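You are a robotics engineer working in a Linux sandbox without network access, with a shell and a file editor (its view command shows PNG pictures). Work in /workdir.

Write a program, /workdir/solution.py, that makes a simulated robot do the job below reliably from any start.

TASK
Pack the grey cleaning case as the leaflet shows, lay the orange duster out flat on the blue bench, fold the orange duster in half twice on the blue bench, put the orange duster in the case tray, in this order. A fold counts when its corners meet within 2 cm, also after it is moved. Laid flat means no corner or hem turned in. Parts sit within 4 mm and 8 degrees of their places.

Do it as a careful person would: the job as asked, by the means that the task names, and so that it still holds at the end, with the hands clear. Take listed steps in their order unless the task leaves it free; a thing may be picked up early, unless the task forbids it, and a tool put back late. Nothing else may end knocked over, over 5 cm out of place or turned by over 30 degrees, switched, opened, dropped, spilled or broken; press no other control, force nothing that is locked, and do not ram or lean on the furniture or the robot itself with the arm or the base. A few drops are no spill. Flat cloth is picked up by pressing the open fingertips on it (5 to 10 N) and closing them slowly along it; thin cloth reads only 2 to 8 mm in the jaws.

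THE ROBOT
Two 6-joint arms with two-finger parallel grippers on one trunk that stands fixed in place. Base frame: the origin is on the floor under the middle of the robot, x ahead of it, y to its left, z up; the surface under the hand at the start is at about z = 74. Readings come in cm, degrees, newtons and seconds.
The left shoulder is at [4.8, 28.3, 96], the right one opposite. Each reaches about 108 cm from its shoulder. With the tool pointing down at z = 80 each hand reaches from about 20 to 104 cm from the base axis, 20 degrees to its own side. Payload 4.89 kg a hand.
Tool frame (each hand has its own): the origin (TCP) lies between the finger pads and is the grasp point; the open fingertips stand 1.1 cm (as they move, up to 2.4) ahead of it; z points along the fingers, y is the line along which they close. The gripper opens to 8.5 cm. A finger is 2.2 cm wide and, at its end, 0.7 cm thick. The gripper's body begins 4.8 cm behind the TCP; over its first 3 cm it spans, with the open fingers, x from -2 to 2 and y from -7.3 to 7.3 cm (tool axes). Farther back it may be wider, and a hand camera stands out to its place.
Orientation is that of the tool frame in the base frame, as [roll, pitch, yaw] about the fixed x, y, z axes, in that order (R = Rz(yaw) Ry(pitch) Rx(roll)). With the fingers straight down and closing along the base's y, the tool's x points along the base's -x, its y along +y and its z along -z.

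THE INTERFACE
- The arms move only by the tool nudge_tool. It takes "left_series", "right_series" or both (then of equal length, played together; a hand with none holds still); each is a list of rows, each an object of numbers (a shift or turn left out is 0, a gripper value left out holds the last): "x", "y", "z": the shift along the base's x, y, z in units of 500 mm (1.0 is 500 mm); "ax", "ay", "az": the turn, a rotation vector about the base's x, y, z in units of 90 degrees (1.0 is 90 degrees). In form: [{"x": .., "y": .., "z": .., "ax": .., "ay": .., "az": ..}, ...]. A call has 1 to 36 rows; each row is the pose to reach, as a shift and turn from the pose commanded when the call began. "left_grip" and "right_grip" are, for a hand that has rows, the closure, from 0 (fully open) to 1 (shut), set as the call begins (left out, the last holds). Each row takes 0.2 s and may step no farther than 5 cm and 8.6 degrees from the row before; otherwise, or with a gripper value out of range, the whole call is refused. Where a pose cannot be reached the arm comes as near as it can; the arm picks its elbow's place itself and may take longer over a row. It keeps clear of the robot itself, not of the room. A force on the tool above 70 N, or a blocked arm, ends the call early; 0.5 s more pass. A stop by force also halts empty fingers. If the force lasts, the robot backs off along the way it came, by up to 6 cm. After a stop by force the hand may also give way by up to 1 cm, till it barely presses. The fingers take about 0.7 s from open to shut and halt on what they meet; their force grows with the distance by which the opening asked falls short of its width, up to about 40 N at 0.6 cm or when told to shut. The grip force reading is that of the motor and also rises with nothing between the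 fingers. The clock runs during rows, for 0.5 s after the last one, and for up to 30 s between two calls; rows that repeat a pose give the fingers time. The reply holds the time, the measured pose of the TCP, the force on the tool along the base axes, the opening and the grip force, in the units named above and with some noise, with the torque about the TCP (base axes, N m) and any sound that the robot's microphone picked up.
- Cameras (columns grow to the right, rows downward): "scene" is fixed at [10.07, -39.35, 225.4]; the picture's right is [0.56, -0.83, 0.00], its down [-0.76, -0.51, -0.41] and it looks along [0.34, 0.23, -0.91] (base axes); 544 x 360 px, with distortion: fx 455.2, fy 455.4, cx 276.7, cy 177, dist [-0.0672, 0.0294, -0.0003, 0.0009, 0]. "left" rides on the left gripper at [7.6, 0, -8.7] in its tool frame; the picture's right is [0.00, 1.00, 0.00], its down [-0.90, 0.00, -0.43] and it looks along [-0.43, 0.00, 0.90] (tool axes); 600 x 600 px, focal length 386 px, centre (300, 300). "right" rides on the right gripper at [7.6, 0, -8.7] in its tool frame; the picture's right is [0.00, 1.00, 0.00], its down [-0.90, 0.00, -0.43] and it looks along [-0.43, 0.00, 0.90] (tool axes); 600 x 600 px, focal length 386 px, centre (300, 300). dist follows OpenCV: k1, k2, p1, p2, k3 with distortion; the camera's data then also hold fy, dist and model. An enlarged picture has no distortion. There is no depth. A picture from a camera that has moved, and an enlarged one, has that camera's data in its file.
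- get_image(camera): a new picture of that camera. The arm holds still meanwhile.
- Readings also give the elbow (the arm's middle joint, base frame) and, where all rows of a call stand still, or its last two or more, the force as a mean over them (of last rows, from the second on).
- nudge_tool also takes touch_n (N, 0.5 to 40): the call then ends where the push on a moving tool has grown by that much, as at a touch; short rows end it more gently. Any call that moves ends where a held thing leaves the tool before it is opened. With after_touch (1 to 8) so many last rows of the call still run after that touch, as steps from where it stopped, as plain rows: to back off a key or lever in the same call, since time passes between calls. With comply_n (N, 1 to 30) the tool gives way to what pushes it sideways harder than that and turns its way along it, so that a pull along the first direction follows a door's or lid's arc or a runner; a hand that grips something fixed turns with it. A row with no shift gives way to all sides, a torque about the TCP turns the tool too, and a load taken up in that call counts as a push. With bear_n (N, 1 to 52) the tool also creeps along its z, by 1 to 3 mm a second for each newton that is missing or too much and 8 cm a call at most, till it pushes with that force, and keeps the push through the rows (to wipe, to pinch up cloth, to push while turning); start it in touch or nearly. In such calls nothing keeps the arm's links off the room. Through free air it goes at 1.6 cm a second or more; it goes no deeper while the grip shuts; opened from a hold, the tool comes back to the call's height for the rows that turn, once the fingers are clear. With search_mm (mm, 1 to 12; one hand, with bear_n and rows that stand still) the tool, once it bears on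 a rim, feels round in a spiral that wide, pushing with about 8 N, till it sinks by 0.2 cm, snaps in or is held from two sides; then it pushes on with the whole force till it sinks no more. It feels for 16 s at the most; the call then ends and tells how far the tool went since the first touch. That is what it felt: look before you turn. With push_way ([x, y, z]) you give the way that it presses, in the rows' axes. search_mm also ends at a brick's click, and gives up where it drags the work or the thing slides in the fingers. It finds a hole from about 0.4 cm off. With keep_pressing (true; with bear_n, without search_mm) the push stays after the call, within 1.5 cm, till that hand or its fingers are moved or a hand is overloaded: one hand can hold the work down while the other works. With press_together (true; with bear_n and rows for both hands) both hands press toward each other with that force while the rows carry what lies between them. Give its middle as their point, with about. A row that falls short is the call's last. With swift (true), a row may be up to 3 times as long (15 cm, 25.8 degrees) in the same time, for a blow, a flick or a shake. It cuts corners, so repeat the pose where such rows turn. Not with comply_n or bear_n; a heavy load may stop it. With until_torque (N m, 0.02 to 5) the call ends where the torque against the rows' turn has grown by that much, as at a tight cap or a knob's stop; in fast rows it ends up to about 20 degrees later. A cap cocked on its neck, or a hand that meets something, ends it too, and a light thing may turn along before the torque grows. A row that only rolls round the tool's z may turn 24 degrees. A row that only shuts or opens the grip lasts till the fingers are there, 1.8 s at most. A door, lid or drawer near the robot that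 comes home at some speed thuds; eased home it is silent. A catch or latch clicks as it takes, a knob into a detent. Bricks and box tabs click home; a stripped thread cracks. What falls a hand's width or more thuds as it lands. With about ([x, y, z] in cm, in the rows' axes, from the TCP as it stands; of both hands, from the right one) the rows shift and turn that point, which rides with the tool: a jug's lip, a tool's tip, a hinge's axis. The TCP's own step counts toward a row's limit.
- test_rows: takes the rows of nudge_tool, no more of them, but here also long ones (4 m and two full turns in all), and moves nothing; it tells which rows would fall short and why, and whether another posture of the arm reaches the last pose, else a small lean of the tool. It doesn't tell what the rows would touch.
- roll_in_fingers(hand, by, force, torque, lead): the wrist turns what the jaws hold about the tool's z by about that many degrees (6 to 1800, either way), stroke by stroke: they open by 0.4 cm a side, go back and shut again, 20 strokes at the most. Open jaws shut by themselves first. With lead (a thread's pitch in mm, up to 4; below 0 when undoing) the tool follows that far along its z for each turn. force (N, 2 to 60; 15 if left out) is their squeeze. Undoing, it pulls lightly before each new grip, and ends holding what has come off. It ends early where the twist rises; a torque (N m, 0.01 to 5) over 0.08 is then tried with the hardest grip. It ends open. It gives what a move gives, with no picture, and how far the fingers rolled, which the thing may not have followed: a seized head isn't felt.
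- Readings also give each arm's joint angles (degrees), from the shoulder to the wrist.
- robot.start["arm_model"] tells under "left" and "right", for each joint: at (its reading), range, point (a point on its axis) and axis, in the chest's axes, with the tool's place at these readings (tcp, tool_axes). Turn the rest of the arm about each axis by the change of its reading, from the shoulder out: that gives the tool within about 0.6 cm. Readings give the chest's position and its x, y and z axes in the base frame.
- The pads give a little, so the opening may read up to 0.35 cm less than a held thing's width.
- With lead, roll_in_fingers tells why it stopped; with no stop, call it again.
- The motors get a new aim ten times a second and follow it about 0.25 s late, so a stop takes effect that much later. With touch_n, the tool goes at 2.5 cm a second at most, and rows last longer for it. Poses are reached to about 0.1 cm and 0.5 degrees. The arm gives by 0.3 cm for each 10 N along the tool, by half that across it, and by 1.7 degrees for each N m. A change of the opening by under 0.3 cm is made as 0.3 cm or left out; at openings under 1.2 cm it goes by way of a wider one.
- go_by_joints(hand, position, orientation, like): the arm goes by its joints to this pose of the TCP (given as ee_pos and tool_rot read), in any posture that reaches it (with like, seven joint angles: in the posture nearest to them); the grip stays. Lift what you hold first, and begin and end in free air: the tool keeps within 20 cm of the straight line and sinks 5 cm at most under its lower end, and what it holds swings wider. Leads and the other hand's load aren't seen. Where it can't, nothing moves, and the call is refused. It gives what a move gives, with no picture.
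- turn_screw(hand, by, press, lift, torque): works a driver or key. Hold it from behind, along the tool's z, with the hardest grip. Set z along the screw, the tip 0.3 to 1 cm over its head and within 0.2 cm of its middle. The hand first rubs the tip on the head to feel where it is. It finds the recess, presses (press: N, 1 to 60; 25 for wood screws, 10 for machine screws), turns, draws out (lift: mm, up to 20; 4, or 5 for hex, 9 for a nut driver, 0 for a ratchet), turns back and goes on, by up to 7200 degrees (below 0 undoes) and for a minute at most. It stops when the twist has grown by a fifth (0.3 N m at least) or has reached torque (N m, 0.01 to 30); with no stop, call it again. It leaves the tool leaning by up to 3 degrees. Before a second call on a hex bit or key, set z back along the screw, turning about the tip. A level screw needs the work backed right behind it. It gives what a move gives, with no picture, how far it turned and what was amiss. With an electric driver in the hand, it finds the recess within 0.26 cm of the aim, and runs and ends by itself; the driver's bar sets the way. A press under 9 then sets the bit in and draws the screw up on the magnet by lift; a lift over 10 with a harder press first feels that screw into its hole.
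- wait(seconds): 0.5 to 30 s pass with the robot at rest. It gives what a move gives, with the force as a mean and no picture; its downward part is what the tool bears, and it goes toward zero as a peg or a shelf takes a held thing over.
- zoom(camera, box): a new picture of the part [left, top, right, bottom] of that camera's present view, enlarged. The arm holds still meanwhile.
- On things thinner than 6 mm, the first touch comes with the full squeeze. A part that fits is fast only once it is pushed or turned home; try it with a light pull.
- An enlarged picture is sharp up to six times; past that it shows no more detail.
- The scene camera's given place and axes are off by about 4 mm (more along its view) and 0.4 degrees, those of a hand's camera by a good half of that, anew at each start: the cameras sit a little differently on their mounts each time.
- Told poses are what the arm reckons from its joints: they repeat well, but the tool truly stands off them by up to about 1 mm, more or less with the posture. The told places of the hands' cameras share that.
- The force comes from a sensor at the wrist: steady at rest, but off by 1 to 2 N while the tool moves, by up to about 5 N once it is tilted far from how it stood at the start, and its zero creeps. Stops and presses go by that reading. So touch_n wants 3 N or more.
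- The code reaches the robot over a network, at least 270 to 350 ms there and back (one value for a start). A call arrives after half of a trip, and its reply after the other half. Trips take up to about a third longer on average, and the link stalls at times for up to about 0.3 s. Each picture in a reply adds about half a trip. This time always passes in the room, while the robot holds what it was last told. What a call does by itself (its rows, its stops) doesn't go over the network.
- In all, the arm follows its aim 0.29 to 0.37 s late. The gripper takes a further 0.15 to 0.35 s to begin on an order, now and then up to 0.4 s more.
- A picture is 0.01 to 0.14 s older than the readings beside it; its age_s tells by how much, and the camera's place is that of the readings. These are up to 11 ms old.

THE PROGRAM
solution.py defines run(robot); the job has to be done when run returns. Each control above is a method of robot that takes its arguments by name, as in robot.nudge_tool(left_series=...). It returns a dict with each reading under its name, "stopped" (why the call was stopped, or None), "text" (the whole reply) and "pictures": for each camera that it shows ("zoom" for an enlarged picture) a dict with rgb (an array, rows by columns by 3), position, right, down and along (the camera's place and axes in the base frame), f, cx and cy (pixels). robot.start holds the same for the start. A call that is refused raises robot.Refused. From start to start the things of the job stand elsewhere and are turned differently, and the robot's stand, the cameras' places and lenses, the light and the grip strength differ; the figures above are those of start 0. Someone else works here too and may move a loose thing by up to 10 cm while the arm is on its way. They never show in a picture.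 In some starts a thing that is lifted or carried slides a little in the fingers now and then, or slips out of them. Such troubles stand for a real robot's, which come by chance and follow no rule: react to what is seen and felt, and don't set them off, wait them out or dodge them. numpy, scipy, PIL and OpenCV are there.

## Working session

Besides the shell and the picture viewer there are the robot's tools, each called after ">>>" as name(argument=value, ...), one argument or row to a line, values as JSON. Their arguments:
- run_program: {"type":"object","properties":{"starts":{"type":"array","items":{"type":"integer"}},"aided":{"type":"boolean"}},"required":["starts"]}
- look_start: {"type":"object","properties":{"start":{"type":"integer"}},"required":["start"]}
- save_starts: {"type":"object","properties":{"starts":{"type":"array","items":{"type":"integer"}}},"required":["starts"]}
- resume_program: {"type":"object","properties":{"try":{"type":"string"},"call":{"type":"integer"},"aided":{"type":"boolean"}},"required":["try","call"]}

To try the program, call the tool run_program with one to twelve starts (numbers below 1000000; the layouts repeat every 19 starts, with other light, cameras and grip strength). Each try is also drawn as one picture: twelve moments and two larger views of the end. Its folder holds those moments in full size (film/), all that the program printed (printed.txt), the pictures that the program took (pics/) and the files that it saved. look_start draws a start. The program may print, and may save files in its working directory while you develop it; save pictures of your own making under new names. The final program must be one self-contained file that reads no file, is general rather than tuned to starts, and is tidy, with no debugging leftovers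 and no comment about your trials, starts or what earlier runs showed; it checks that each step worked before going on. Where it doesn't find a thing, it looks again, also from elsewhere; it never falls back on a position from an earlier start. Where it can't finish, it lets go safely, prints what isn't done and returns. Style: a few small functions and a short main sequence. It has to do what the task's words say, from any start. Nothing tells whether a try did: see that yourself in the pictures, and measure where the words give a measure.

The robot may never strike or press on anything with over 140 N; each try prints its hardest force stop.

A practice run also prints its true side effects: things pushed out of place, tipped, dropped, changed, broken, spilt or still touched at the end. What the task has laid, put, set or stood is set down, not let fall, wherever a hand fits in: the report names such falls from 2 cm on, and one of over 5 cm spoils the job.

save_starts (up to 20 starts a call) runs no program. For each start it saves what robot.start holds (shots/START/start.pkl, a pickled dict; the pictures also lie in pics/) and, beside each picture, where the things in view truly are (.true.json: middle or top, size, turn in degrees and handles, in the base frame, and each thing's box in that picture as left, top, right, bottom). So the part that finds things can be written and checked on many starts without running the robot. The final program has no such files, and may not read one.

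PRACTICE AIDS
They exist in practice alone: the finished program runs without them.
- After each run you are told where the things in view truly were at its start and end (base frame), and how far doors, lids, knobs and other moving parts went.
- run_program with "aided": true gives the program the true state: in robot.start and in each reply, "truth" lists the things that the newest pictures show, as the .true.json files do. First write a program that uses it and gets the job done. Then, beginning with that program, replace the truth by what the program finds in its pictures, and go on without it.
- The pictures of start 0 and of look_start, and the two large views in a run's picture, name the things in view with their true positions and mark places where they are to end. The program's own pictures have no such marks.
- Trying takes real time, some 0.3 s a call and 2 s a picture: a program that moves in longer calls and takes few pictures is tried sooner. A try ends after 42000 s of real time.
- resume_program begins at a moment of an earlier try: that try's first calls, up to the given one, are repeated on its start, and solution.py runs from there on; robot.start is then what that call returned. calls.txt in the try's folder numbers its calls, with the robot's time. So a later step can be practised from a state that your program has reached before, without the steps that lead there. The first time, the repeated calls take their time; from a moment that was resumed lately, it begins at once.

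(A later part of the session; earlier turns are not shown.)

```bash
cd /workdir/dev; cat p2_pack.py
```

```text
# ---------------------------------------------------------------- packing

TRAVEL_Z = 91.0
LOOKOUT_Z = 116.0
HOVER = 2.7
YAW_RANGE = {"left": (-150, 110), "right": (-110, 150)}
# Lookouts of the left and the right hand, from the case's middle.
SURVEY_SPOTS = (((-8, 66), (-6, 18)), ((2, 46), (4, 4)), ((-18, 80), (-14, 34)), ((16, 74), (12, 36)))


def parked(hand, case):
    return (at([46, 50], LOOKOUT_Z) if hand == "left" else in_case(case, [-10, -10, LOOKOUT_Z])), tool()


def withdraw(rig):
    """Draw low hands back along their fingers, to above everything on the bench."""
    for hand in HANDS:
        position, rotation = rig.pose(hand)
        if position[2] < TRAVEL_Z + 5:
            back = position - rotation.apply([0, 0, 9])
            rig.go(hand, (back, rotation), (at(back, max(back[2], TRAVEL_Z + 8)), rotation))


def locate_case(rig, empty):
    """Look for the case from above with the right hand; the sockets of these parts are empty."""
    for spot in ((48, -36), (58, -30), (44, -44), (54, -20)):
        rig.go("right", (at(spot, LOOKOUT_Z), tool()), settle=1)
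        view = rig.look("right")
        case = find_case(view)
        if case is not None:
            return fit_case(view, case, empty)[0] if empty else case
    raise Failed("the case is not in sight")


def calibrate_on_case(rig, case):
    """Measure the right camera's mounting on the empty sockets; returns the case's refined place."""
    views = []
    for yaw, offset in ((-70, (0, -3, 20)), (0, (2, 0, 14)), (90, (0, 8, 22)), (90, (-6, 4, 12))):
        pose = in_case(case, np.add([SOCKET_ROW, 0, CASE_TOP], offset)), tool(case[2] + yaw)
        rig.go("right", pose, settle=1)
        views.append(rig.look_at("right", in_case(case, socket_rims(PARTS)[0]), 45))
    rig.mount["right"], case = calibrate(views, case)
    return case


def survey(rig, case, parts, first):
    """Look over the bench with both hands, from more places until the first of the parts is found."""
    views = []
    withdraw(rig)
    for spots in np.roll(SURVEY_SPOTS, -first, axis=0):
        rig.move({hand: [(at(case[:2] + spot, LOOKOUT_Z), tool())] for hand, spot in zip(HANDS, spots)},
                 gaps=dict.fromkeys(HANDS, OPEN), settle=1)
        views += [rig.look(hand) for hand in HANDS]
        found = find_case(views[-1]) if spots[1][1] < 20 else None
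        if found is not None and norm(found[:2] - case[:2]) > 2:
            case = locate_case(rig, parts)
        seen = Survey(deepcopy(views), case, parts)
        if parts[0] in seen.places:
            return seen
    raise Failed(f"the {parts[0].name} is not in sight")


def grasp_pose(part, place, yaw, along):
    """The tool pose that takes a standing part by its top, or a lying one `along` from its foot."""
    if stands(place):
        rotation, tips = swing(UP, place.axis) * tool(yaw), place.foot + part.hold * place.axis
    else:
        flat = bearing(place.axis)
        rotation = swing(heading(flat), place.axis) * tool(yaw + wrap(flat - yaw, 180))
        tips = place.foot + along * place.axis + rotation.apply([0, 0, min(radius(part) - 0.25, 1.2)])
    return tips - rotation.apply([0, 0, tip_length(2 * radius(part))]), rotation


def overhead(part, place, yaw):
    """The tool pose that has the camera above the part, with all of it in view."""
    return at(middle(part, place) + (7.6 if stands(place) else 4.5) * heading(yaw), TRAVEL_Z), tool(yaw)


def choose_grasp(seen, hand, part, options):
    """Of these (yaw, along), the first within reach that leaves the fingers room, or None."""
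    place, ranked = seen.places[part], []
    room = seen.room(part, low=not stands(place))
    for rank, (yaw, along) in enumerate(options):
        position, rotation = grasp_pose(part, place, yaw, along)
        span = radius(part) + np.array([0.8, 1.5, 3.0, 4.5])
        gaps = seen.plan.value(room, position + np.outer([span, -span], rotation.apply([0, 1, 0]))).reshape(2, 4)
        if (YAW_RANGE[hand][0] < yaw < YAW_RANGE[hand][1] and reaches(hand, position, rotation)
                and reaches(hand, *overhead(part, place, yaw)) and gaps[:, :2].min() > 0.6
                and (hand == "right" or position[1] > seen.case[1])):
            ranked.append((min(gaps.min(), 3.0) - 0.02 * rank, yaw, along))
    return max(ranked)[1:] if ranked else None


def free_spot(seen, part):
    """A clear spot on the bench near the case that both hands reach."""
    room = np.minimum(seen.room(part, low=True), seen.inside + 2) * ~over_case(seen.case, seen.plan.cells)
    spots = seen.plan.points(BENCH_Z)[::4, ::4].reshape(-1, 3)
    merit = np.minimum(room[::4, ::4].ravel(), 10) - 0.1 * norm(spots - in_case(seen.case, [0, 22, BENCH_Z]))
    return next(spot for spot in spots[np.argsort(-merit)]
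                if reaches("right", spot + 3 * UP, tool()) and reaches("left", at(spot + [2, -9, 0], TRAVEL_Z), tool(-90)))


def holds_part(rig, hand):
    return hand in rig.held and 0.7 < rig.gap(hand) < 5


def hold(rig, hand, part, place):
    """Shut the fingers on a part at this place, and note how it sits in them."""
    rig.grip({hand: 0}, rows=2)
    position, rotation = rig.pose(hand)
    rig.held[hand] = Place(rotation.inv().apply(place.foot - position), rotation.inv().apply(place.axis))
    log("gripped", rig.gap(hand), rig.state[f"{hand}_gripper_force"])
    if not holds_part(rig, hand):
        raise Failed(f"the {hand} hand missed the {part.name}")


def held_place(rig, hand):
    position, rotation = rig.pose(hand)
    return Place(position + rotation.apply(rig.held[hand].foot), rotation.apply(rig.held[hand].axis))


def with_foot_at(rig, hand, foot, rotation):
    """The tool pose that brings the held part's foot there."""
    return foot - rotation.apply(rig.held[hand].foot), rotation


def carry(rig, hand, part, *feet, rotation=None, **options):
    """Take the held part's foot through these points."""
    rotation = rig.rotation(hand) if rotation is None else rotation
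    stopped = rig.go(hand, *(with_foot_at(rig, hand, foot, rotation) for foot in feet), **options)
    if not holds_part(rig, hand) or stopped and "touch_n" not in options:
        raise Failed(f"the {part.name} did not get where it was carried")


def low_way(seen, part, start, end):
    """Points for the held part's foot: close over the bench, around or else over what is in the way."""
    room, clearance = seen.room(part), 5.0 if stands(start) else 12.0
    aside, ways = unit(np.cross(UP, end - start.foot)), []
    count = int(norm(end - start.foot) / 8) + 1
    for detour in (0, 5, -5, 10, -10):
        via = (start.foot + end) / 2 + detour * aside
        way = np.concatenate([np.linspace(start.foot, via, count, endpoint=False), np.linspace(via, end, count + 1)])
        levels = np.where(over_case(seen.case, way, CASE_SIZE + 5), CASE_TOP + HOVER, BENCH_Z + HOVER)
        levels[seen.plan.value(room, way) < clearance] = BENCH_Z + 11
        way[:, 2] = maximum_filter(levels, 3)
        cost = way[:, 2].mean() + 0.05 * abs(detour) + 9 * (detour != 0 and seen.plan.value(seen.inside, via) < 10)
        ways.append((cost, way))
    way = min(ways, key=lambda option: option[0])[1]
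    way[:2, 2] = np.maximum(way[:2, 2], start.foot[2] + 1)
    return way[[0, *range(len(way))]]


def transport(rig, hand, part, seen, feet, rotation):
    """Lift the held part and take its foot through these points, checking at the first that it has not slid down."""
    way, width = low_way(seen, part, held_place(rig, hand), feet[0]), rig.gap(hand)
    turns = [tool(*angles) for angles in np.linspace(tool_angles(hand, rig.rotation(hand)), tool_angles(hand, rotation), len(way))]
    for steps in filter(None, (list(zip(way, turns)), list(product(feet[1:], [rotation])))):
        if rig.go(hand, *(with_foot_at(rig, hand, *step) for step in steps), settle=1) or not holds_part(rig, hand):
            raise Failed(f"the {part.name} did not get where it was carried")
        foot, axis = rig.held[hand]
        if rig.gap(hand) < width - 0.2 and axis[2] < -0.7:
            rig.held[hand] = Place(foot - axis * (length(part) - part.hold - 1), axis)
            raise Failed(f"the {part.name} slid in the fingers")


def release(rig, hand, part):
    rig.grip({hand: 2 * radius(part) + 1.6}, rows=2)
    del rig.held[hand]
    rig.shift(hand, rig.rotation(hand).apply([0, 0, -10]))


def set_down(rig, hand, part, seen):
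    """Put the held part on a clear spot; a lying part ends with its top toward the right."""
    spot, axis = free_spot(seen, part), rig.held[hand].axis
    if axis[2] > -0.7:
        rotation = tool(90 * np.sign(axis[0]))
        spot = spot + radius(part) * UP - rotation.apply(axis) * length(part) / 2
    else:
        rotation = tool(30, 60) if part is BRUSH else tool()
    transport(rig, hand, part, seen, [spot + HOVER * UP], rotation)
    carry(rig, hand, part, spot - 4 * UP, touch_n=3.5)
    release(rig, hand, part)


def take(rig, hand, part, seen, grasp):
    """Look closely at the part and grip it where it rests."""
    place = seen.places[part]
    position, rotation = overhead(part, place, grasp[0])
    rig.move({hand: [(position + 10 * UP, rotation), (position, rotation)],
              OTHER[hand]: [parked(OTHER[hand], seen.case)] * 2}, settle=1)
    view = seen.tidy(rig.look_at(hand, np.concatenate(solids(part, place)), 45), part)
    (score, place), *reversed_fit = (fit_part([view], part, guess, 6) for guess in either_way(part, place))
    log(f"close look {part.name} {score:.2f}", np.round([*middle(part, place), bearing(place.axis)], 2), [round(f[0], 2) for f in reversed_fit])
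    if score < max([0.4] + [fit[0] for fit in reversed_fit]):
        raise Failed(f"the {part.name} is not where it was thought to be")
    position, rotation = grasp_pose(part, place, *grasp)
    depth = length(part) - part.hold if stands(place) else 2 * radius(part)
    clear = position - rotation.apply([0, 0, depth + 1])
    rig.go(hand, (at(clear, max(clear[2], TRAVEL_Z - 2)), rotation), (clear, rotation),
           gap=2 * radius(part) + 1.8, settle=2)
    rig.go(hand, (position, rotation), touch_n=4)
    if norm(rig.position(hand) - position) > 0.9:
        raise Failed(f"something is in the way at the {part.name}")
    hold(rig, hand, part, place)
    if part is BRUSH and not stands(place) and rig.gap(hand) > 1.4:
        hold(rig, hand, part, Place(place.foot - 0.2 * UP, place.axis))


def inspect(rig, hand, part, seen):
    """Find the part's place in space from two close pictures, as it may lean or lie on something."""
    centre, views = middle(part, seen.places[part]), []
    rig.go(OTHER[hand], parked(OTHER[hand], seen.case))
    for offset in ([-10, 0, 7], [0, 8 * np.sign(-centre[1]), 7]):
        position, rotation = overhead(part, seen.places[part], 0)
        rig.go(hand, (position + offset, rotation), settle=1)
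        views.append(seen.tidy(rig.look(hand), part))
    score, place = find_part(views, part, lambda point: norm(point - centre) < 12, free=True)
    if score < 0.35:
        return
    if place.axis[2] > 0.99 or abs(place.axis[2]) < 0.12:
        axis, rest = (UP, length(part) / 2) if stands(place) else (heading(bearing(place.axis)), radius(part))
        centre = middle(part, place)
        for floor in (TRAY_FLOOR, CASE_TOP) if over_case(seen.case, centre) else (BENCH_Z,):
            if abs(floor + rest - centre[2]) < 1:
                centre[2] = floor + rest
        place = Place(centre - axis * length(part) / 2, axis)
    seen.places[part] = place


def drag_clear(rig, hand, part, seen):
    """Draw a lying part away from what it lies against, with the fingertips on it."""
    place = seen.places[part]
    top = middle(part, place) + (radius(part) + tip_length(0)) * UP
    across = unit(np.cross(UP, place.axis))
    way = max((across, -across), key=lambda way: seen.plan.value(seen.room(part, low=True), top + 2.5 * way))
    rotation = tool(wrap(bearing(across), 180))
    rig.go(hand, (at(top, TRAVEL_Z + 4), rotation), (top + 2 * UP, rotation), gap=0)
    rig.go(hand, (top - UP, rotation), touch_n=3)
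    rig.shift(hand, 4 * way, speed=4, bear_n=3)


def relay(rig, part, seen):
    """Move the part to where it can be taken better."""
    place = seen.places[part]
    if stands(place):
        options = [(yaw, 0) for yaw in sorted(range(-90, 91, 15), key=abs)]
    else:
        options = [(wrap(bearing(place.axis) + flip), length(part) * share)
                   for share in (0.45, 0.3, 0.6, 0.15, 0.7) for flip in (0, 180)]
    for hand in HANDS:
        grasp = choose_grasp(seen, hand, part, options)
        if grasp:
            take(rig, hand, part, seen, grasp)
            return set_down(rig, hand, part, seen)
    if stands(place):
        raise Failed(f"the {part.name} is out of reach")
    drag_clear(rig, nearer_hand(middle(part, place)), part, seen)


def nearer_hand(point):
    return "left" if point[1] > 0 else "right"


def hand_over(rig, part, seen):
    """Pass a part that the left hand took lying to the right hand, which takes it by its top."""
    foot = free_spot(seen, part) + [0, 4, 11]
    transport(rig, "left", part, seen, [foot], tool(-90))
    axis, rotation = tool(90, 45).apply(-UP), tool(90, 45)
    rig.move({"left": [with_foot_at(rig, "left", foot, tool(-90, 45))],
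              "right": [(foot + (length(part) + 8) * axis, rotation)]}, gaps={"right": 2 * radius(part) + 2.4})
    if not holds_part(rig, "left"):
        raise Failed(f"the {part.name} slipped out of the left hand")
    place = held_place(rig, "left")
    position = place.foot + place.axis * (part.hold + tip_length(2 * radius(part)))
    rig.go("right", (position + (length(part) - part.hold + 1) * axis, rotation), settle=1)
    if rig.go("right", (position, rotation), touch_n=5):
        raise Failed(f"the {part.name} sits askew in the left hand")
    hold(rig, "right", part, place)
    release(rig, "left", part)
    foot = held_place(rig, "right").foot
    rig.move({"left": [parked("left", seen.case)], "right": [with_foot_at(rig, "right", foot, tool(90))]})


def lower_into_socket(rig, part, foot, rotation):
    """Lower the held part till it touches, feel for the socket if it has stopped too high; returns where its foot is."""
    carry(rig, "right", part, at(foot, CASE_TOP + HOVER - 0.4), rotation=rotation, settle=1)
    carry(rig, "right", part, foot - 1.2 * UP, rotation=rotation, touch_n=4)
    touched = held_place(rig, "right").foot[2]
    log("lowered", part.name, np.round(held_place(rig, "right").foot - foot, 2), rig.state["right_force"])
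    if touched > SOCKET_FLOOR + 1.2:
        rig.grip({"right": 0}, rows=3, bear_n=8, search_mm=10)
        log("searched", np.round(held_place(rig, "right").foot - foot, 2))
        if held_place(rig, "right").foot[2] > max(SOCKET_FLOOR + 1.2, touched - 2.2):
            raise Failed(f"the {part.name} did not go into its socket")
    return held_place(rig, "right").foot


def insert(rig, part, seen):
    """Carry the part over its socket, look again, seat it and see that it stands there."""
    yaw = 0 if part is BRUSH and rig.gap("right") > 1.4 else 90
    way = [(SOCKET_ROW - 7, 12), (SOCKET_ROW - 7, part.socket), (SOCKET_ROW, part.socket)]
    way = way[int(over_case(seen.case, held_place(rig, "right").foot)):]
    transport(rig, "right", part, seen, [in_case(seen.case, [*point, CASE_TOP + HOVER]) for point in way],
              tool(yaw + seen.case[2]))
    view = seen.tidy(rig.look("right"), part)
    blank_out(view, part, held_place(rig, "right"))
    case, contrast = fit_case(view, seen.case, PARTS[PARTS.index(part):][:3])
    log("case", np.round(case, 2), round(contrast, 2), truth("grey cleaning case") and truth("grey cleaning case")["centre"])
    if contrast > 0.1:
        seen.case = case
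    foot = seat(seen.case, part).foot
    seen.case = seen.case + at(lower_into_socket(rig, part, foot, tool(yaw + seen.case[2])) - foot, 0)
    release(rig, "right", part)
    rig.go("right", (at(foot - 12 * heading(seen.case[2]), TRAVEL_Z + 6), tool()), gap=OPEN, settle=1)
    if not shows_seated(rig.look("right"), seen.case, part):
        raise Failed(f"the {part.name} does not stand in its socket")


def pack_part(rig, part, seen, careful):
    """One step toward packing the part; returns whether it is in."""
    if careful or over_case(seen.case, middle(part, seen.places[part]), CASE_SIZE + 4):
        inspect(rig, nearer_hand(seen.places[part].foot), part, seen)
    place = seen.places[part]
    if stands(place):
        hand, options = "right", [(yaw, 0) for yaw in sorted(range(-45, 140, 15), key=lambda yaw: abs(yaw - 85))]
    else:
        hand, options = "left", [(bearing(place.axis), along) for along in (2.5, 1.5, 3.5) if along < part.hold - 1.9]
    grasp = choose_grasp(seen, hand, part, options)
    log("grasp", hand, grasp)
    if grasp is None:
        relay(rig, part, seen)
        return False
    take(rig, hand, part, seen, grasp)
    if hand == "left":
        hand_over(rig, part, seen)
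    insert(rig, part, seen)
    return True


def put_back(rig, part, seen):
    """After a failed step: set down the part, if a hand still holds it."""
    for hand in ("right", "left"):
        if holds_part(rig, hand):
            try:
                set_down(rig, hand, part, seen)
            except Failed:
                if holds_part(rig, hand):
                    rig.shift(hand, -20 * UP, touch_n=3.5)
                    release(rig, hand, part)
    rig.held.clear()


def pack(rig):
    """Put the parts in their sockets in the leaflet's order; returns the case's place."""
    case = calibrate_on_case(rig, locate_case(rig, PARTS))
    for index, part in enumerate(PARTS):
        failures = 0
        for _ in range(12):
            seen = survey(rig, case, PARTS[index:], failures // 2)
            try:
                packed = pack_part(rig, part, seen, failures % 3 == 2)
            except Failed as failure:
                log("FAILED:", failure, rig.gap("left"), rig.gap("right"))
                put_back(rig, part, seen)
                packed, failures = False, failures + 1
            case = seen.case
            if packed:
                break
        else:
            raise Failed(f"the {part.name} is not packed")
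    return case
```

```bash
cd /workdir; ls /tmp/*.py /tmp/*.sh 2>/dev/null | head -50; ls dev/helpers; cat /tmp/curl.py; ls -d */ | head; ls tries 2>/dev/null | tail -40
```

```text
/tmp/cl.sh
/tmp/col.py
/tmp/cp.py
/tmp/curl.py
/tmp/cy.py
/tmp/cz.py
/tmp/dn.py
/tmp/fl.sh
/tmp/ft.py
/tmp/fz.py
/tmp/gf.py
/tmp/lg.sh
/tmp/mv.py
/tmp/off.py
/tmp/oh.py
/tmp/p.py
/tmp/pics.sh
/tmp/prof.py
/tmp/rch.py
/tmp/rd.py
/tmp/recpics.py
/tmp/res.sh
/tmp/seq.py
/tmp/t1.py
/tmp/t2.py
/tmp/t3.py
/tmp/t4.py
/tmp/t5.py
/tmp/t6.py
/tmp/t7.py
/tmp/t8.py
/tmp/t9.py
/tmp/table.py
/tmp/wall.py
/tmp/wb.py
cl.sh
col.py
cp.py
curl.py
cy.py
cz.py
dn.py
fl.sh
ft.py
gf.py
lg.sh
off.py
p.py
pics.sh
prof.py
rch.py
rd.py
recpics.py
res.sh
seq.py
t1.py
t2.py
t3.py
t4.py
t5.py
t6.py
t7.py
t8.py
t9.py
table.py
wall.py
wb.py
import sys,json,glob,re,numpy as np
np.set_printoptions(suppress=True,linewidth=220,precision=1,floatmode='fixed')
for tag in sys.argv[1:]:
  for run in sorted(glob.glob(f'/workdir/runs/{tag}_*')):
    try: rows=[json.loads(l) for l in open(run+'/cycles.jsonl')]
    except FileNotFoundError: continue
    H=[(int(re.search(r'#(\d+)',l)[1]),np.array(eval(l[l.index('[[') :]))) for l in open(run+'/log.txt') if '] hang [' in l]
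    edge=float(re.search(r'edge \[ ?([\d.]+)',open(run+'/log.txt').read())[1])
    for cyc in sorted({r['cycle'] for r in rows}):
        S={r['stage']:np.array(r['corners']) for r in rows if r['cycle']==cyc}; call=[r['call'] for r in rows if r['cycle']==cyc][0]
        if 'one' not in S: continue
        f=S['flat']; far=np.argsort(-f[:,0])[:2]; near=np.argsort(-f[:,0])[2:]
        o=[far[np.argmax(f[far,1])],near[np.argmax(f[near,1])],near[np.argmin(f[near,1])],far[np.argmin(f[far,1])]]
        h=[x for n,x in H if n>call][0][o]
        print(run.split('start')[1],cyc,'flat',f[o,2]-74,'hang dx',h[:,0]-edge+3,'z',h[:,2],*(f"{k} {S[k][o,2]-74-(0.4 if k=='tray' else 0)}" for k in ('one','turned','two','tray') if k in S))
__pycache__/
dev/
pics/
runs/
shots/
start0/
view/
```

```bash
cd /workdir; for t in 073 072 071; do echo == $t; python3 /tmp/curl.py $t; done 2>&1 | cut -c1-220
```

```text
== 073
57 0 flat [0.2 0.5 0.1 0.3] hang dx [ 0.7  0.0 -0.3  0.8] z [-2.7 -3.0 -2.9 -2.8] one [0.1 0.6 0.5 0.1] turned [ 0.1  0.6  0.2 -0.3] two [0.1 0.2 0.4 1.2] tray [0.1 0.3 0.5 1.2]
58 0 flat [0.1 1.2 0.3 0.1] hang dx [-0.5 -0.9 -0.9 -0.6] z [-2.7 -2.6 -3.1 -2.8] one [0.6 1.3 0.6 0.4] turned [ 0.6  1.3  0.0 -0.2] two [0.3 0.4 0.4 0.8] tray [0.4 0.6 0.8 1.0]
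59 0 flat [0.1 0.2 1.0 0.2] hang dx [-0.1 -0.4 -0.8 -0.5] z [-2.8 -3.0 -2.8 -2.8] one [0.5 0.8 1.2 0.8] turned [ 0.6  0.8  1.1 -0.9] two [0.1 0.2 0.1 0.4] tray [0.1 0.2 0.1 0.6]
59 1 flat [0.1 0.1 0.1 0.9] hang dx [-0.3 -0.4 -0.2  0.4] z [-2.9 -2.9 -1.7 -2.5] one [0.1 0.3 0.3 0.1] turned [ 0.1  0.3 -0.1 -1.3] two [0.1 0.3 0.6 1.1] tray [0.1 0.3 0.7 1.5]
60 0 flat [0.1 0.8 0.2 1.2] hang dx [-0.2 -0.5  0.1  2.1] z [-2.5 -2.7 -3.2 -2.8] one [0.5 1.0 0.6 0.1] turned [ 0.5  0.9  0.0 -1.1] two [0.3 0.5 0.6 2.1] tray [0.3 0.5 0.7 1.8]
60 1 flat [1.6 0.1 1.4 0.1] hang dx [ 2.2  0.8 -1.2  1.7] z [-2.3 -2.6 -2.5 -2.7] one [0.1 0.1 1.7 0.1] turned [ 0.1  0.1  1.7 -0.5] two [0.1 0.1 0.1 0.9] tray [0.1 0.1 0.1 1.3]
61 0 flat [0.1 0.0 1.1 0.1] hang dx [ 0.0  0.1 -1.0 -0.1] z [-2.8 -2.4 -2.8 -2.9] one [0.2 0.3 1.2 0.6] turned [0.2 0.4 1.2 0.5] two [0.1 0.2 0.4 0.8] tray [0.1 0.2 0.3 0.7]
62 0 flat [0.7 0.1 0.6 1.2] hang dx [ 0.5  0.3 -0.3  1.7] z [-2.8 -2.8 -3.2 -3.0] one [0.1 0.3 0.9 0.1] turned [ 0.1  0.3  0.2 -1.5] two [0.1 0.3 0.1 1.8] tray [0.1 0.3 0.1 1.8]
63 0 flat [0.7 0.1 0.1 0.1] hang dx [ 0.7  0.1 -0.3  0.0] z [-2.8 -3.0 -3.2 -3.0] one [0.1 0.5 0.3 0.1] turned [ 0.1  0.5 -0.2 -0.4] two [0.1 0.3 0.4 1.0] tray [0.1 0.2 0.5 0.9]
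63 1 flat [0.3 0.1 0.1 0.1] hang dx [ 3.8 -0.3  0.4  0.7] z [ 0.2 -2.8 -0.6 -2.6] one [0.1 0.1 0.2 0.8]
66 0 flat [0.2 0.6 0.1 1.3] hang dx [ 1.2 -0.7  0.2  2.2] z [-2.9 -2.9 -3.0 -2.6] one [0.1 0.8 0.2 0.1] turned [ 0.1  0.8 -0.5 -1.3] two [0.1 0.4 0.6 1.9] tray [0.1 0.6 0.9 1.7]
66 1 flat [1.9 0.1 1.6 0.1] hang dx [ 1.9  0.0 -1.9 -0.8] z [-1.9 -2.6 -2.7 -2.9] one [0.1 0.5 1.8 0.2] turned [ 0.1  0.5  1.6 -0.8] two [0.1 0.2 0.2 0.8] tray [0.1 0.1 0.2 0.9]
68 0 flat [0.1 0.1 0.1 0.2] hang dx [-0.2 -0.2  0.4  1.0] z [-2.6 -3.0 -3.0 -2.9] one [0.4 0.5 0.1 0.1] turned [ 0.3  0.4 -0.4 -0.7] two [0.1 0.2 0.9 1.3] tray [0.3 0.5 1.4 1.7]
68 1 flat [0.5 0.1 0.1 0.1] hang dx [0.8 0.8 0.5 0.6] z [-2.7 -2.7 -3.0 -3.2] one [0.1 0.2 0.5 0.3] turned [0.1 0.2 0.3 0.1] two [0.1 0.2 0.8 1.0] tray [0.1 0.2 0.9 1.0]
69 0 flat [0.1 0.9 1.1 0.5] hang dx [-0.1 -0.8 -1.1  1.1] z [-2.4 -2.9 -2.7 -3.0] one [0.9 1.6 1.3 0.1] turned [ 0.9  1.5  1.3 -0.6] two [0.5 0.6 0.6 1.1] tray [0.1 0.3 0.4 1.1]
75 0 flat [0.6 1.2 0.2 0.1] hang dx [ 0.9 -0.9 -0.2  0.9] z [-2.8 -2.6 -2.9 -2.9] one [0.1 1.6 0.4 0.2] turned [ 0.1  1.6  0.0 -0.2] two [0.1 0.4 0.4 0.6] tray [0.1 0.5 0.6 0.8]
== 072
0 0 flat [0.3 0.2 0.3 0.1] hang dx [ 1.1  0.6 -0.4 -0.2] z [-3.0 -3.0 -3.2 -3.0] one [0.1 0.4 0.6 0.4] turned [ 0.1  0.3 -0.6 -0.6] two [0.1 0.4 0.1 0.3] tray [0.2 0.4 0.1 0.4]
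0 1 flat [0.3 0.1 0.2 0.3] hang dx [-0.2  0.7 -0.7  0.2] z [ 1.6 -3.0 -3.0 -2.8] one [0.1 0.1 0.4 0.1] turned [0.1 0.1 0.3 0.1] two [0.1 0.1 0.1 1.8] tray [0.1 0.1 1.6 0.2]
39 0 flat [0.1 1.0 0.6 0.2] hang dx [-0.5 -0.8 -0.4  0.4] z [-2.8 -2.9 -3.1 -2.6] one [0.7 1.1 0.6 0.1] turned [ 0.7  1.1  0.1 -0.7] two [0.1 0.2 0.2 0.7] tray [0.3 0.4 0.5 0.8]
39 1 flat [0.1 0.1 0.1 0.7] hang dx [-0.4 -0.6  0.8  1.2] z [-2.6 -3.0 -2.8 -2.6] one [0.9 1.5 0.3 0.1] turned [ 0.9  1.5 -0.1 -0.4] two [0.3 0.4 1.0 1.7] tray [0.1 0.3 0.4 1.2]
40 0 flat [0.2 0.5 0.1 0.1] hang dx [ 0.4 -0.4  0.4  0.6] z [-2.6 -3.0 -2.9 -2.9] one [0.4 0.7 0.3 0.2] turned [0.3 0.4 0.3 0.2]
41 0 flat [1.2 0.9 0.1 0.4] hang dx [ 1.5 -0.6  1.0  1.6] z [-2.7 -3.1 -2.6 -2.9] one [0.1 1.0 0.3 0.1] turned [ 0.1  1.0 -0.4 -1.4] two [0.1 0.9 1.1 1.2] tray [0.6 1.1 1.2 1.5]
43 0 flat [0.1 0.2 0.1 0.1] hang dx [ 0.5 -0.2  0.7  0.5] z [-3.0 -3.1 -3.1 -3.0] one [0.3 0.8 0.2 0.1] turned [ 0.3  0.8 -0.2 -0.3] two [0.1 0.4 0.7 0.7] tray [0.1 0.4 0.8 0.9]
44 0 flat [0.2 0.3 0.1 0.1] hang dx [ 0.5 -1.1 -0.4  0.5] z [-3.1 -3.0 -3.1 -2.6] one [0.2 0.4 0.2 0.1] turned [ 0.2  0.4 -0.3 -0.9] two [0.1 0.3 0.1 0.5] tray [1.0 0.1 0.1 0.3]
44 1 flat [0.1 0.1 0.1 0.6] hang dx [0.7 0.2 0.8 1.0] z [-2.9 -3.0 -3.0 -2.9] one [0.1 0.4 0.4 0.1] turned [ 0.1  0.4 -1.0 -1.5] two [0.1 0.4 0.5 1.2] tray [0.1 0.3 0.4 1.3]
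46 0 flat [0.1 0.1 0.2 0.9] hang dx [ 0.4  0.2 -0.9  0.2] z [-3.0 -3.1 -3.1 -3.1] one [0.1 0.3 0.5 0.1] turned [ 0.1  0.3  0.3 -1.2] two [0.1 0.3 0.4 1.5] tray [0.1 0.3 0.4 1.2]
47 0 flat [0.1 0.9 0.1 0.1] hang dx [ 0.0 -1.5  0.3  0.6] z [-2.9 -2.8 -3.1 -3.0] one [0.3 1.2 0.3 0.1] turned [ 0.3  1.2  0.0 -0.2] two [0.1 0.5 0.8 0.8]
47 1 flat [0.6 0.9 0.1 1.4] hang dx [ 1.3 -0.4  0.5  2.7] z [-3.0 -3.0 -2.9 -1.9] one [0.2 1.3 0.2 0.1] turned [0.1 1.2 0.2 0.1] two [0.3 1.1 0.9 2.3] tray [-0.3  0.5  1.9  0.1]
49 0 flat [1.4 1.0 1.3 0.1] hang dx [ 1.3 -1.0 -0.6  0.7] z [-2.3 -2.6 -2.9 -2.9] one [0.1 1.1 1.5 0.1] turned [ 0.1  1.1  1.1 -0.6] two [0.1 0.5 0.1 1.1] tray [0.1 0.4 0.1 1.6]
50 0 flat [0.7 0.1 0.2 0.1] hang dx [ 1.2 -0.5 -0.3  0.4] z [-2.5 -3.1 -3.1 -3.1] one [0.9 1.6 0.5 0.2] turned [ 0.9  1.5  0.3 -0.2] two [0.3 0.6 0.1 0.3] tray [0.9 0.3 0.1 0.3]
55 0 flat [0.1 0.1 1.5 0.1] hang dx [-0.3 -0.2 -1.7  0.3] z [-2.4 -3.0 -2.3 -2.8] one [0.1 0.2 1.8 0.2] turned [ 0.1  0.2  1.5 -0.3] two [0.1 0.2 0.1 0.8] tray [0.2 0.4 0.1 0.9]
56 0 flat [0.9 0.1 0.5 0.2] hang dx [ 0.7 -0.3 -0.6  0.6] z [-2.5 -3.1 -2.8 -2.7] one [0.5 0.6 0.6 0.1] turned [ 0.5  0.6  0.1 -0.4] two [0.1 0.2 0.2 1.2] tray [0.4 0.5 1.2 1.6]
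56 1 flat [0.8 0.1 0.3 0.4] hang dx [ 0.7  0.3 -0.9  0.3] z [-2.5 -2.8 -3.0 -3.0] one [0.1 0.4 0.6 0.5] turned [0.1 0.4 0.3 0.0] two [0.1 0.2 0.9 1.4] tray [0.1 0.2 0.4 1.0]
== 071
11 0 flat [1.7 0.1 0.1 1.2] hang dx [2.2 0.1 1.1 1.9] z [-2.4 -3.0 -2.8 -2.4] one [0.1 0.1 0.2 0.1] turned [ 0.1  0.1 -0.1 -0.5] two [0.1 0.2 1.4 1.8] tray [0.1 0.6 1.6 2.1]
18 0 flat [0.2 0.9 0.1 0.4] hang dx [ 0.5 -1.2 -0.6  0.8] z [-2.9 -2.8 -3.1 -2.8] one [0.1 0.9 0.2 0.1] turned [ 0.1  0.9 -0.1 -0.8] two [0.1 0.3 0.4 0.8] tray [0.2 0.5 0.6 0.9]
5 0 flat [0.1 0.1 0.7 0.2] hang dx [ 0.4 -0.4  0.1  1.6] z [-2.8 -3.0 -3.0 -2.9] one [0.1 0.2 1.1 0.1] turned [ 0.1  0.2  0.8 -0.2] two [0.1 0.2 0.3 0.6] tray [0.1 0.2 0.4 1.0]
6 0 flat [0.2 0.8 0.5 1.0] hang dx [ 0.9 -0.5 -2.3  1.0] z [-3.0 -2.7 -2.7 -2.4] one [0.1 0.9 0.5 0.1] turned [ 0.1  0.9  0.5 -0.9] two [0.1 0.4 0.5 1.5] tray [0.4 0.8 0.9 1.6]
8 0 flat [0.1 0.4 1.2 0.9] hang dx [-0.7 -1.3 -1.0  1.1] z [-2.9 -3.1 -2.7 -2.9] one [0.3 0.6 1.7 0.1] turned [ 0.3  0.6  1.1 -0.7] two [0.2 0.4 0.4 1.1] tray [0.4 1.0 0.3 2.0]
```

```bash
cd /workdir; cat dev/old_crease.txt; for r in 073_start60 073_start66; do echo == $r; grep -E "duster |hem |draw|smooth|REC . flat|FAILED" runs/$r/log.txt | cut -c1-200; done
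```

```text
# ---------------------------------------------------------------- folding

OPT = dict(side=2.0, lean=10, gap=4.0, open=2.5, drag=8, speed=14, stow_inset=2.8, stow_gap=4.0)


def side_middles(duster):
    return (duster.corners + np.roll(duster.corners, -1, axis=0)) / 2


def fold(rig, case, duster, crease, way):
    """Pinch the duster up along its middle line nearest the `crease` direction, and lay it down along the way."""
    middles = side_middles(duster)
    ends = middles[np.argmax(middles @ crease)], middles[np.argmin(middles @ crease)]
    across = unit(ends[0] - ends[1])
    grips = {hand: (end - OPT["side"] * SIDE[hand] * across, tool(bearing(-SIDE[hand] * across), OPT["lean"]))
             for hand, end in zip(HANDS, ends)}
    change = turn("z", wrap(bearing(way) + 90 - bearing(across), 180))
    pinch(rig, case, grips, OPT["gap"])
    centre = np.mean(ends, axis=0)
    route = lay_route(work_spot(case) + 6 * way, way, 12.8, OPT["drag"])
    carry_cloth(rig, {hand: [(spot + 14.5 * UP, rotation)] + [(point + change.apply(spot - centre), change * rotation) for point in route]
                      for hand, (spot, rotation) in grips.items()}, speed=OPT["speed"])
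    let_go(rig, HANDS, OPT["open"])


def stow(rig, case, duster, crease_side):
    """Take the folded duster by its last crease and lay it in the tray."""
    middles = side_middles(duster)
    edge = middles[np.argmax(middles @ crease_side)]
    outward, way = unit(edge - middles[np.argmin(middles @ crease_side)]), heading(case[2] - 90)
    yaw = case[2] + wrap(bearing(outward) - bearing(way))
    spot = edge - OPT["stow_inset"] * outward
    pinch(rig, case, {"right": (spot, tool(yaw))}, OPT["stow_gap"])
    route = lay_route(in_case(case, [TRAY_MIDDLE, -5.5, TRAY_FLOOR + 0.3]), way, 11, 6)
    carry_cloth(rig, {"right": [(spot - 3 * outward + 14 * UP, tool(yaw))] + [(point, tool(case[2])) for point in route]}, speed=OPT["speed"])
    let_go(rig, ["right"], OPT["stow_gap"])
== 073_start60
[322s #139 r308] duster 175 sides [ 9.4 14.9  7.8 20.4] [21.6 17. ] ('open', 0.23, 'z', [0.1, 0.1, 0.7, 0.1], 6.5)
[322s #139 r308] draw 0 left [68.3 14.2 74.2]
[350s #148 r433] duster 272 sides [14.1 23.2  8.8 21.5] [22.6 27.1] ('open', 0.34, 'z', [2.4, 0.1, 0.1, 0.3], 5.0)
[350s #148 r433] draw 0 right [48.  18.3 74.2]
[382s #159 r550] duster 356 sides [26.  14.8 30.3  5.4] [33.9 24.7] ('open', 0.44, 'z', [0.1, 0.2, 0.1, 0.1], 3.4)
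[382s #159 r550] hem -6.8 0.0 [[67.2, 9.6, 74.2], [57.7, 32.5, 74.2]]
[430s #177 r731] duster 372 sides [23.  24.1  5.8 32. ] [35.5 24.6] ('open', 0.45, 'z', [0.3, 0.4, 0.1, 2.0], 2.6)
[430s #177 r731] hem -3.6 0.7 [[52.3, 10.2, 74.2], [67.8, -8.3, 74.2]]
[468s #190 r881] duster 340 sides [ 6.8 20.7 34.3 22.5] [26.2 26.5] ('open', 0.42, 'z', [0.1, 0.1, 0.1, 2.3], 2.9)
[468s #190 r881] hem -8.8 1.4 [[71.3, 25.9, 74.2], [46.8, 25.0, 74.2]]
[473s #191 r884] FAILED: the hands do not get to the duster
[481s #197 r891] duster 373 sides [ 6.8 21.6 35.3 23.9] [27.1 27.8] ('open', 0.42, 'z', [0.1, 0.1, 0.1, 2.3], 2.9)
[481s #197 r891] draw 3 left [72.5 25.6 74.2]
[509s #206 r974] duster 378 sides [23.4 25.6  1.3 31.5] [32.5 25.5] ('open', 0.45, 'z', [0.1, 0.5, 0.1, 0.6], 2.8)
[509s #206 r974] hem -3.9 0.0 [[69.2, 26.1, 74.2], [46.5, 17.8, 74.2]]
[555s #220 r1153] duster 327 sides [23.2  3.4 22.4 28.1] [23.5 25.5] ('open', 0.41, 'z', [0.1, 0.1, 0.1, 0.7], 3.2)
[555s #220 r1153] hem -3.9 0.7 [[71.2, 5.1, 74.2], [47.9, 22.2, 74.2]]
[605s #238 r1332] duster 503 sides [23.  27.2 30.6  8.4] [33.  28.3] ('open', 0.59, 'z', [0.1, 1.9, 0.2, 0.8], 2.6)
[605s #238 r1332] hem -0.8 0.0 [[47.4, 12.8, 74.2], [68.4, -4.6, 74.2]]
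[647s #253 r1489] duster 578 sides [26.9 26.5 25.2 18.4] [35.3 32.9] ('open', 0.69, 'z', [0.1, 2.0, 0.2, 0.7], 3.0)
[647s #253 r1489] hem -4.3 0.0 [[72.0, 24.8, 74.2], [45.1, 26.1, 74.2]]
[691s #268 r1661] duster 645 sides [21.1 27.9 23.9 26.5] [35.1 35.4] ('open', 0.77, 'z', [0.5, 0.1, 0.2, 0.9], 2.2)
[691s #268 r1661] hem -1.8 0.0 [[50.6, 25.3, 74.2], [51.1, -2.4, 74.2]]
[731s #283 r1800] duster 476 sides [15.2 29.1 16.6 26.8] [33.4 30.8] ('open', 0.59, 'z', [0.1, 2.2, -11.7, -12.4], 2.2)
[751s #291 r1847] duster 841 sides [28.4 28.9 28.7 26.7] [40.8 38.8] ('open', 0.99, 'z', [0.1, 2.1, 0.2, 1.0], 2.1)
[751s #291 r1847] smooth
[778s #303 r1893] duster 850 sides [28.5 28.9 29.4 28.7] [40.9 40.8] ('open', 1.0, 'z', [0.1, 1.2, 0.2, 0.8], 1.2)
[778s #303 r1893] REC 0 flat 0 0 [[70.4, 28.9, 0.1], [71.9, -0.3, 1.2], [42.4, -2.1, 0.2], [41.4, 27.2, 0.8]] [29.4 29.6] [0.6 0.5 0.3 0.5]
[820s #318 r2059] duster 426 sides [14.  29.5 14.3 29.2] [32.6 32.6] ('open', 0.53, 'z', [0.5, 0.1, 0.6, 1.0], 1.0)
[848s #327 r2146] duster 433 sides [29.4 14.6 29.5 14. ] [32.7 32.8] ('open', 0.5, 'z', [0.5, -1.1, 0.0, 0.9], 1.1)
[893s #346 r2337] duster 223 sides [14.8 14.7 14.5 14.5] [20.7 20.7] ('open', 0.27, 'z', [0.3, 2.1, 0.6, 0.5], 2.1)
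[914s #354 r2405] duster 220 sides [14.6 14.7 14.6 14.5] [20.3 20.9] ('open', 0.27, 'z', [0.3, 2.0, 0.7, 0.5], 2.0)
[961s #372 r2608] duster 220 sides [14.3 14.8 14.5 14.6] [20.7 20.5] ('open', 0.26, 'z', [0.7, 2.2, 1.1, 0.9], 2.2)
[965s #375 r2612] duster 220 sides [14.4 14.8 14.3 14.6] [20.6 20.4] ('open', 0.26, 'z', [0.7, 2.2, 1.1, 0.9], 2.2)
[965s #375 r2612] draw 0 right [ 47.6 -24.6  74.2]
[990s #385 r2703] duster 395 sides [ 9.7 27.1 19.5 21.1] [29.7 25.5] ('open', 0.48, 'z', [0.1, 0.1, 0.1, 1.1], 3.1)
[990s #385 r2703] hem -6.8 0.0 [[69.9, 10.1, 74.2], [62.1, 29.8, 74.2]]
[1031s #400 r2860] duster 554 sides [18.6 28.3 16.  27.6] [33.  32.7] ('open', 0.66, 'z', [0.1, 0.1, 0.1, 1.1], 2.6)
[1031s #400 r2860] hem -0.7 0.0 [[52.4, 28.7, 74.2], [55.9, 0.6, 74.2]]
[1072s #415 r3000] duster 575 sides [19.5 28.6 18.  27.6] [32.2 35.3] ('open', 0.69, 'z', [0.1, 2.2, 0.5, 0.1], 2.9)
[1072s #415 r3000] hem -3.8 0.7 [[69.1, -1.9, 74.2], [68.0, 25.7, 74.2]]
[1112s #430 r3146] duster 601 sides [28.7 20.3 26.9 21.6] [35.9 33.6] ('open', 0.72, 'z', [0.1, 0.1, 0.1, 1.4], 3.0)
[1112s #430 r3146] hem -1.8 0.0 [[53.0, 29.6, 74.2], [53.3, 0.9, 74.2]]
[1152s #445 r3276] duster 474 sides [29.1 15.6 28.2 15.2] [33.7 31.2] ('open', 0.58, 'z', [-11.2, 2.2, 0.1, -11.7], 2.2)
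[1172s #453 r3325] duster 843 sides [29.1 27.3 28.  27.9] [40.9 38.5] ('open', 0.99, 'z', [0.1, 2.2, 0.1, 1.3], 2.2)
[1172s #453 r3325] smooth
[1202s #467 r3385] duster 851 sides [28.9 28.7 28.8 28.7] [41.  40.3] ('open', 0.99, 'z', [0.1, 1.6, 0.1, 1.4], 1.6)
[1202s #467 r3385] REC 1 flat 0 0 [[40.6, 26.8, 0.1], [69.1, 24.3, 1.6], [68.0, -4.6, 0.1], [39.5, -2.3, 1.4]] [29.7 29.7] [0.5 0.8 0.4 0.9]
[1245s #482 r3541] duster 427 sides [29.5 14.2 29.4 14. ] [32.6 32.7] ('open', 0.53, 'z', [0.1, 0.1, 0.1, 1.7], 1.7)
[1273s #491 r3625] duster 429 sides [14.2 29.5 13.7 29.7] [32.8 32.7] ('open', 0.49, 'z', [0.1, 0.1, -0.5, 1.7], 1.7)
[1313s #508 r3782] duster 221 sides [14.9 14.8 14.3 14.8] [20.9 20.6] ('open', 0.26, 'z', [0.1, 0.1, 0.9, 0.1], 1.9)
[1332s #515 r3831] duster 224 sides [14.4 15.1 14.9 14.6] [20.7 21. ] ('open', 0.27, 'z', [-0.3, -0.4, 0.6, -0.6], 1.7)
[1380s #533 r4034] duster 223 sides [15.2 15.2 14.5 14.1] [20.7 20.9] ('open', 0.26, 'z', [0.5, 0.5, 1.7, 0.5], 2.0)
== 073_start66
[237s #94 r253] FAILED: the dusting brush did not get where it was carried 3.2 0.0
[327s #134 r324] FAILED: the dusting brush did not get where it was carried 0.0 8.5
[490s #204 r478] duster 206 sides [23.2  3.5 20.9  9.3] [25.3 20.1] ('open', 0.26, 'z', [0.1, 0.3, 2.2, 0.2], 5.6)
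[490s #204 r478] draw 0 left [58.3 13.3 74.2]
[517s #213 r600] duster 336 sides [29.5  1.9 25.6 18.1] [29.7 26.6] ('open', 0.41, 'z', [0.1, 0.5, 0.1, 0.1], 4.1)
[517s #213 r600] hem -3.1 0.0 [[38.3, 18.0, 74.2], [47.0, -10.6, 74.2]]
[567s #231 r789] duster 362 sides [31.6  4.6 23.1 23.6] [32.2 26. ] ('open', 0.45, 'z', [0.1, 0.3, 0.3, 0.9], 3.0)
[567s #231 r789] hem -4.9 0.7 [[35.8, -4.7, 74.2], [57.4, 9.5, 74.2]]
[600s #243 r902] duster 275 sides [21.4 27.2  5.5 23.3] [22.9 31.4] ('open', 0.35, 'z', [0.2, 0.1, 0.1, 1.5], 3.9)
[600s #243 r902] draw 0 right [63.  22.4 74.2]
[627s #252 r995] duster 285 sides [34.   1.9 34.6  3.4] [34.9 33.9] ('open', 0.36, 'z', [0.6, 0.1, 0.5, 1.1], 2.8)
[627s #252 r995] hem -5.3 0.0 [[55.6, 0.3, 74.2], [49.0, 26.5, 74.2]]
[661s #265 r1081] duster 624 sides [23.5 28.1 17.2 28.1] [37.  31.9] ('open', 0.73, 'z', [0.1, 0.5, 1.7, 0.2], 2.4)
[661s #265 r1081] hem -0.8 0.0 [[37.2, 14.7, 74.2], [48.5, -11.1, 74.2]]
[703s #280 r1226] duster 501 sides [16.8 28.6 17.3 27.9] [33.7 32.3] ('open', 0.62, 'z', [-11.3, -11.8, 0.1, 1.3], 1.3)
[723s #288 r1263] duster 849 sides [28.9 28.8 28.6 28.2] [41.  39.9] ('open', 0.99, 'z', [0.1, 0.6, 0.2, 1.3], 1.3)
[723s #288 r1263] smooth
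[750s #300 r1317] duster 849 sides [28.7 28.6 28.9 28.8] [41.1 40.3] ('open', 0.99, 'z', [0.1, 0.6, 0.2, 1.3], 1.3)
[750s #300 r1317] REC 0 flat 0 0 [[33.5, -5.4, 0.1], [32.7, 23.7, 0.6], [61.9, 25.4, 0.2], [62.4, -3.8, 1.3]] [29.5 29.5] [0.4 0.8 0.2 0.6]
[794s #315 r1483] duster 428 sides [29.5 14.1 29.4 14.3] [32.6 32.8] ('open', 0.51, 'z', [0.2, 0.8, 0.1, 0.1], 0.9)
[821s #324 r1587] duster 429 sides [29.5 14.2 29.5 14.1] [32.7 32.8] ('open', 0.52, 'z', [-0.5, 0.8, 0.1, -1.3], 0.8)
[862s #341 r1749] duster 222 sides [15.1 14.3 14.2 14.8] [20.7 20.6] ('open', 0.26, 'z', [0.6, 0.4, 0.1, 1.9], 2.1)
[883s #349 r1818] duster 223 sides [14.4 15.3 14.7 14.6] [20.5 21.1] ('open', 0.27, 'z', [0.6, 0.4, 0.0, 1.9], 2.1)
[931s #367 r2030] duster 224 sides [14.3 15.2 15.  14.6] [20.8 21. ] ('open', 0.26, 'z', [1.3, 1.0, 0.5, 2.1], 2.4)
[935s #370 r2034] duster 224 sides [14.3 15.1 14.8 14.4] [20.6 20.8] ('open', 0.26, 'z', [1.3, 1.0, 0.5, 2.1], 2.4)
[935s #370 r2034] draw 0 right [ 51.6 -29.3  74.2]
[970s #384 r2216] duster 275 sides [ 6.6 23.1 14.1 23.2] [21.  28.4] ('open', 0.33, 'z', [2.5, 0.1, 0.4, 2.0], 4.4)
[970s #384 r2216] draw 0 right [42.3 29.5 74.2]
[996s #393 r2327] duster 286 sides [22.  13.9 22.3  8.1] [27.  21.7] ('open', 0.35, 'z', [1.3, 0.1, 0.2, 0.1], 3.1)
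[996s #393 r2327] hem -5.0 0.0 [[45.5, 27.0, 74.2], [42.0, 5.7, 74.2]]
[1044s #409 r2598] duster 324 sides [26.7 13.8 24.9  7.9] [28.7 26.8] ('open', 0.4, 'z', [0.8, 0.4, 0.6, 1.3], 3.0)
[1044s #409 r2598] hem -4.8 0.0 [[48.4, -2.7, 74.2], [42.2, 25.2, 74.2]]
[1078s #422 r2726] duster 242 sides [ 9.1 22.4  9.1 29.7] [26.6 28. ] ('open', 0.3, 'z', [2.2, 0.7, 1.8, 0.1], 3.6)
[1078s #422 r2726] draw 3 right [59.3 24.6 74.2]
[1112s #433 r2837] duster 381 sides [12.  31.8  1.3 36.1] [35.9 32.4] ('open', 0.47, 'z', [0.1, 1.4, 0.1, 0.1], 2.8)
[1112s #433 r2837] hem -8.1 0.0 [[55.8, 4.2, 74.2], [53.1, 27.5, 74.2]]
[1145s #446 r2963] duster 442 sides [23.8  4.1 33.3 24.1] [25.6 34.7] ('open', 0.52, 'z', [0.1, 1.4, 0.3, 1.8], 3.2)
[1145s #446 r2963] hem -6.1 0.0 [[64.0, 22.3, 74.2], [43.7, 8.4, 74.2]]
[1189s #461 r3117] duster 657 sides [27.3 23.7 27.  22. ] [36.8 34.1] ('open', 0.78, 'z', [0.6, 1.6, 0.1, 2.0], 2.9)
[1189s #461 r3117] hem -3.5 0.0 [[60.9, -8.2, 74.2], [60.4, 19.6, 74.2]]
[1229s #476 r3260] duster 593 sides [26.6 19.6 28.3 21.4] [35.3 33.1] ('open', 0.7, 'z', [0.1, 1.5, 0.1, 2.0], 2.8)
[1229s #476 r3260] hem -2.0 0.7 [[42.5, 26.0, 74.2], [42.4, -0.8, 74.2]]
[1274s #491 r3445] duster 513 sides [29.1 16.6 28.2 16.5] [34.2 31.9] ('open', 0.63, 'z', [-9.6, 2.0, 0.1, -11.1], 2.0)
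[1294s #499 r3499] duster 839 sides [27.8 27.7 28.1 27.4] [40.7 37.8] ('open', 0.98, 'z', [0.1, 1.9, 0.1, 2.2], 2.2)
[1294s #499 r3499] smooth
[1323s #512 r3551] duster 845 sides [28.5 28.7 28.2 27.8] [40.7 39.5] ('open', 0.98, 'z', [0.1, 1.9, 0.1, 1.7], 1.9)
[1342s #520 r3597] duster 844 sides [28.3 28.8 28.1 28.1] [40.7 39.4] ('open', 0.99, 'z', [0.1, 1.9, 0.1, 1.8], 1.9)
[1342s #520 r3597] smooth
[1373s #534 r3654] duster 843 sides [28.6 28.3 28.4 28.4] [40.6 39.7] ('open', 0.99, 'z', [0.1, 1.9, 0.1, 1.6], 1.9)
[1373s #534 r3654] REC 1 flat 0 0 [[37.5, 25.0, 0.1], [65.5, 21.3, 1.9], [64.1, -6.7, 0.1], [35.4, -3.7, 1.6]] [29.3 29.4] [0.3 0.9 0.6 0.9]
[1420s #549 r3831] duster 427 sides [29.4 14.3 29.4 14.1] [32.7 32.6] ('open', 0.5, 'z', [0.5, 0.1, 0.2, 1.8], 1.8)
[1448s #558 r3921] duster 428 sides [29.2 14.4 29.3 14. ] [32.7 32.4] ('open', 0.51, 'z', [0.5, 0.1, -0.8, 1.6], 1.6)
[1489s #575 r4074] duster 221 sides [14.8 14.4 14.4 14.5] [20.8 20.3] ('open', 0.26, 'z', [0.2, 0.1, 0.8, 0.2], 1.6)
[1508s #582 r4125] duster 218 sides [14.5 14.5 14.6 14.3] [20.4 20.5] ('open', 0.27, 'z', [-0.4, -1.6, 0.4, -0.3], 1.6)
[1556s #600 r4292] duster 223 sides [14.5 14.5 15.1 14.5] [20.7 20.7] ('open', 0.26, 'z', [0.5, 0.5, 1.3, 0.6], 2.1)
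```

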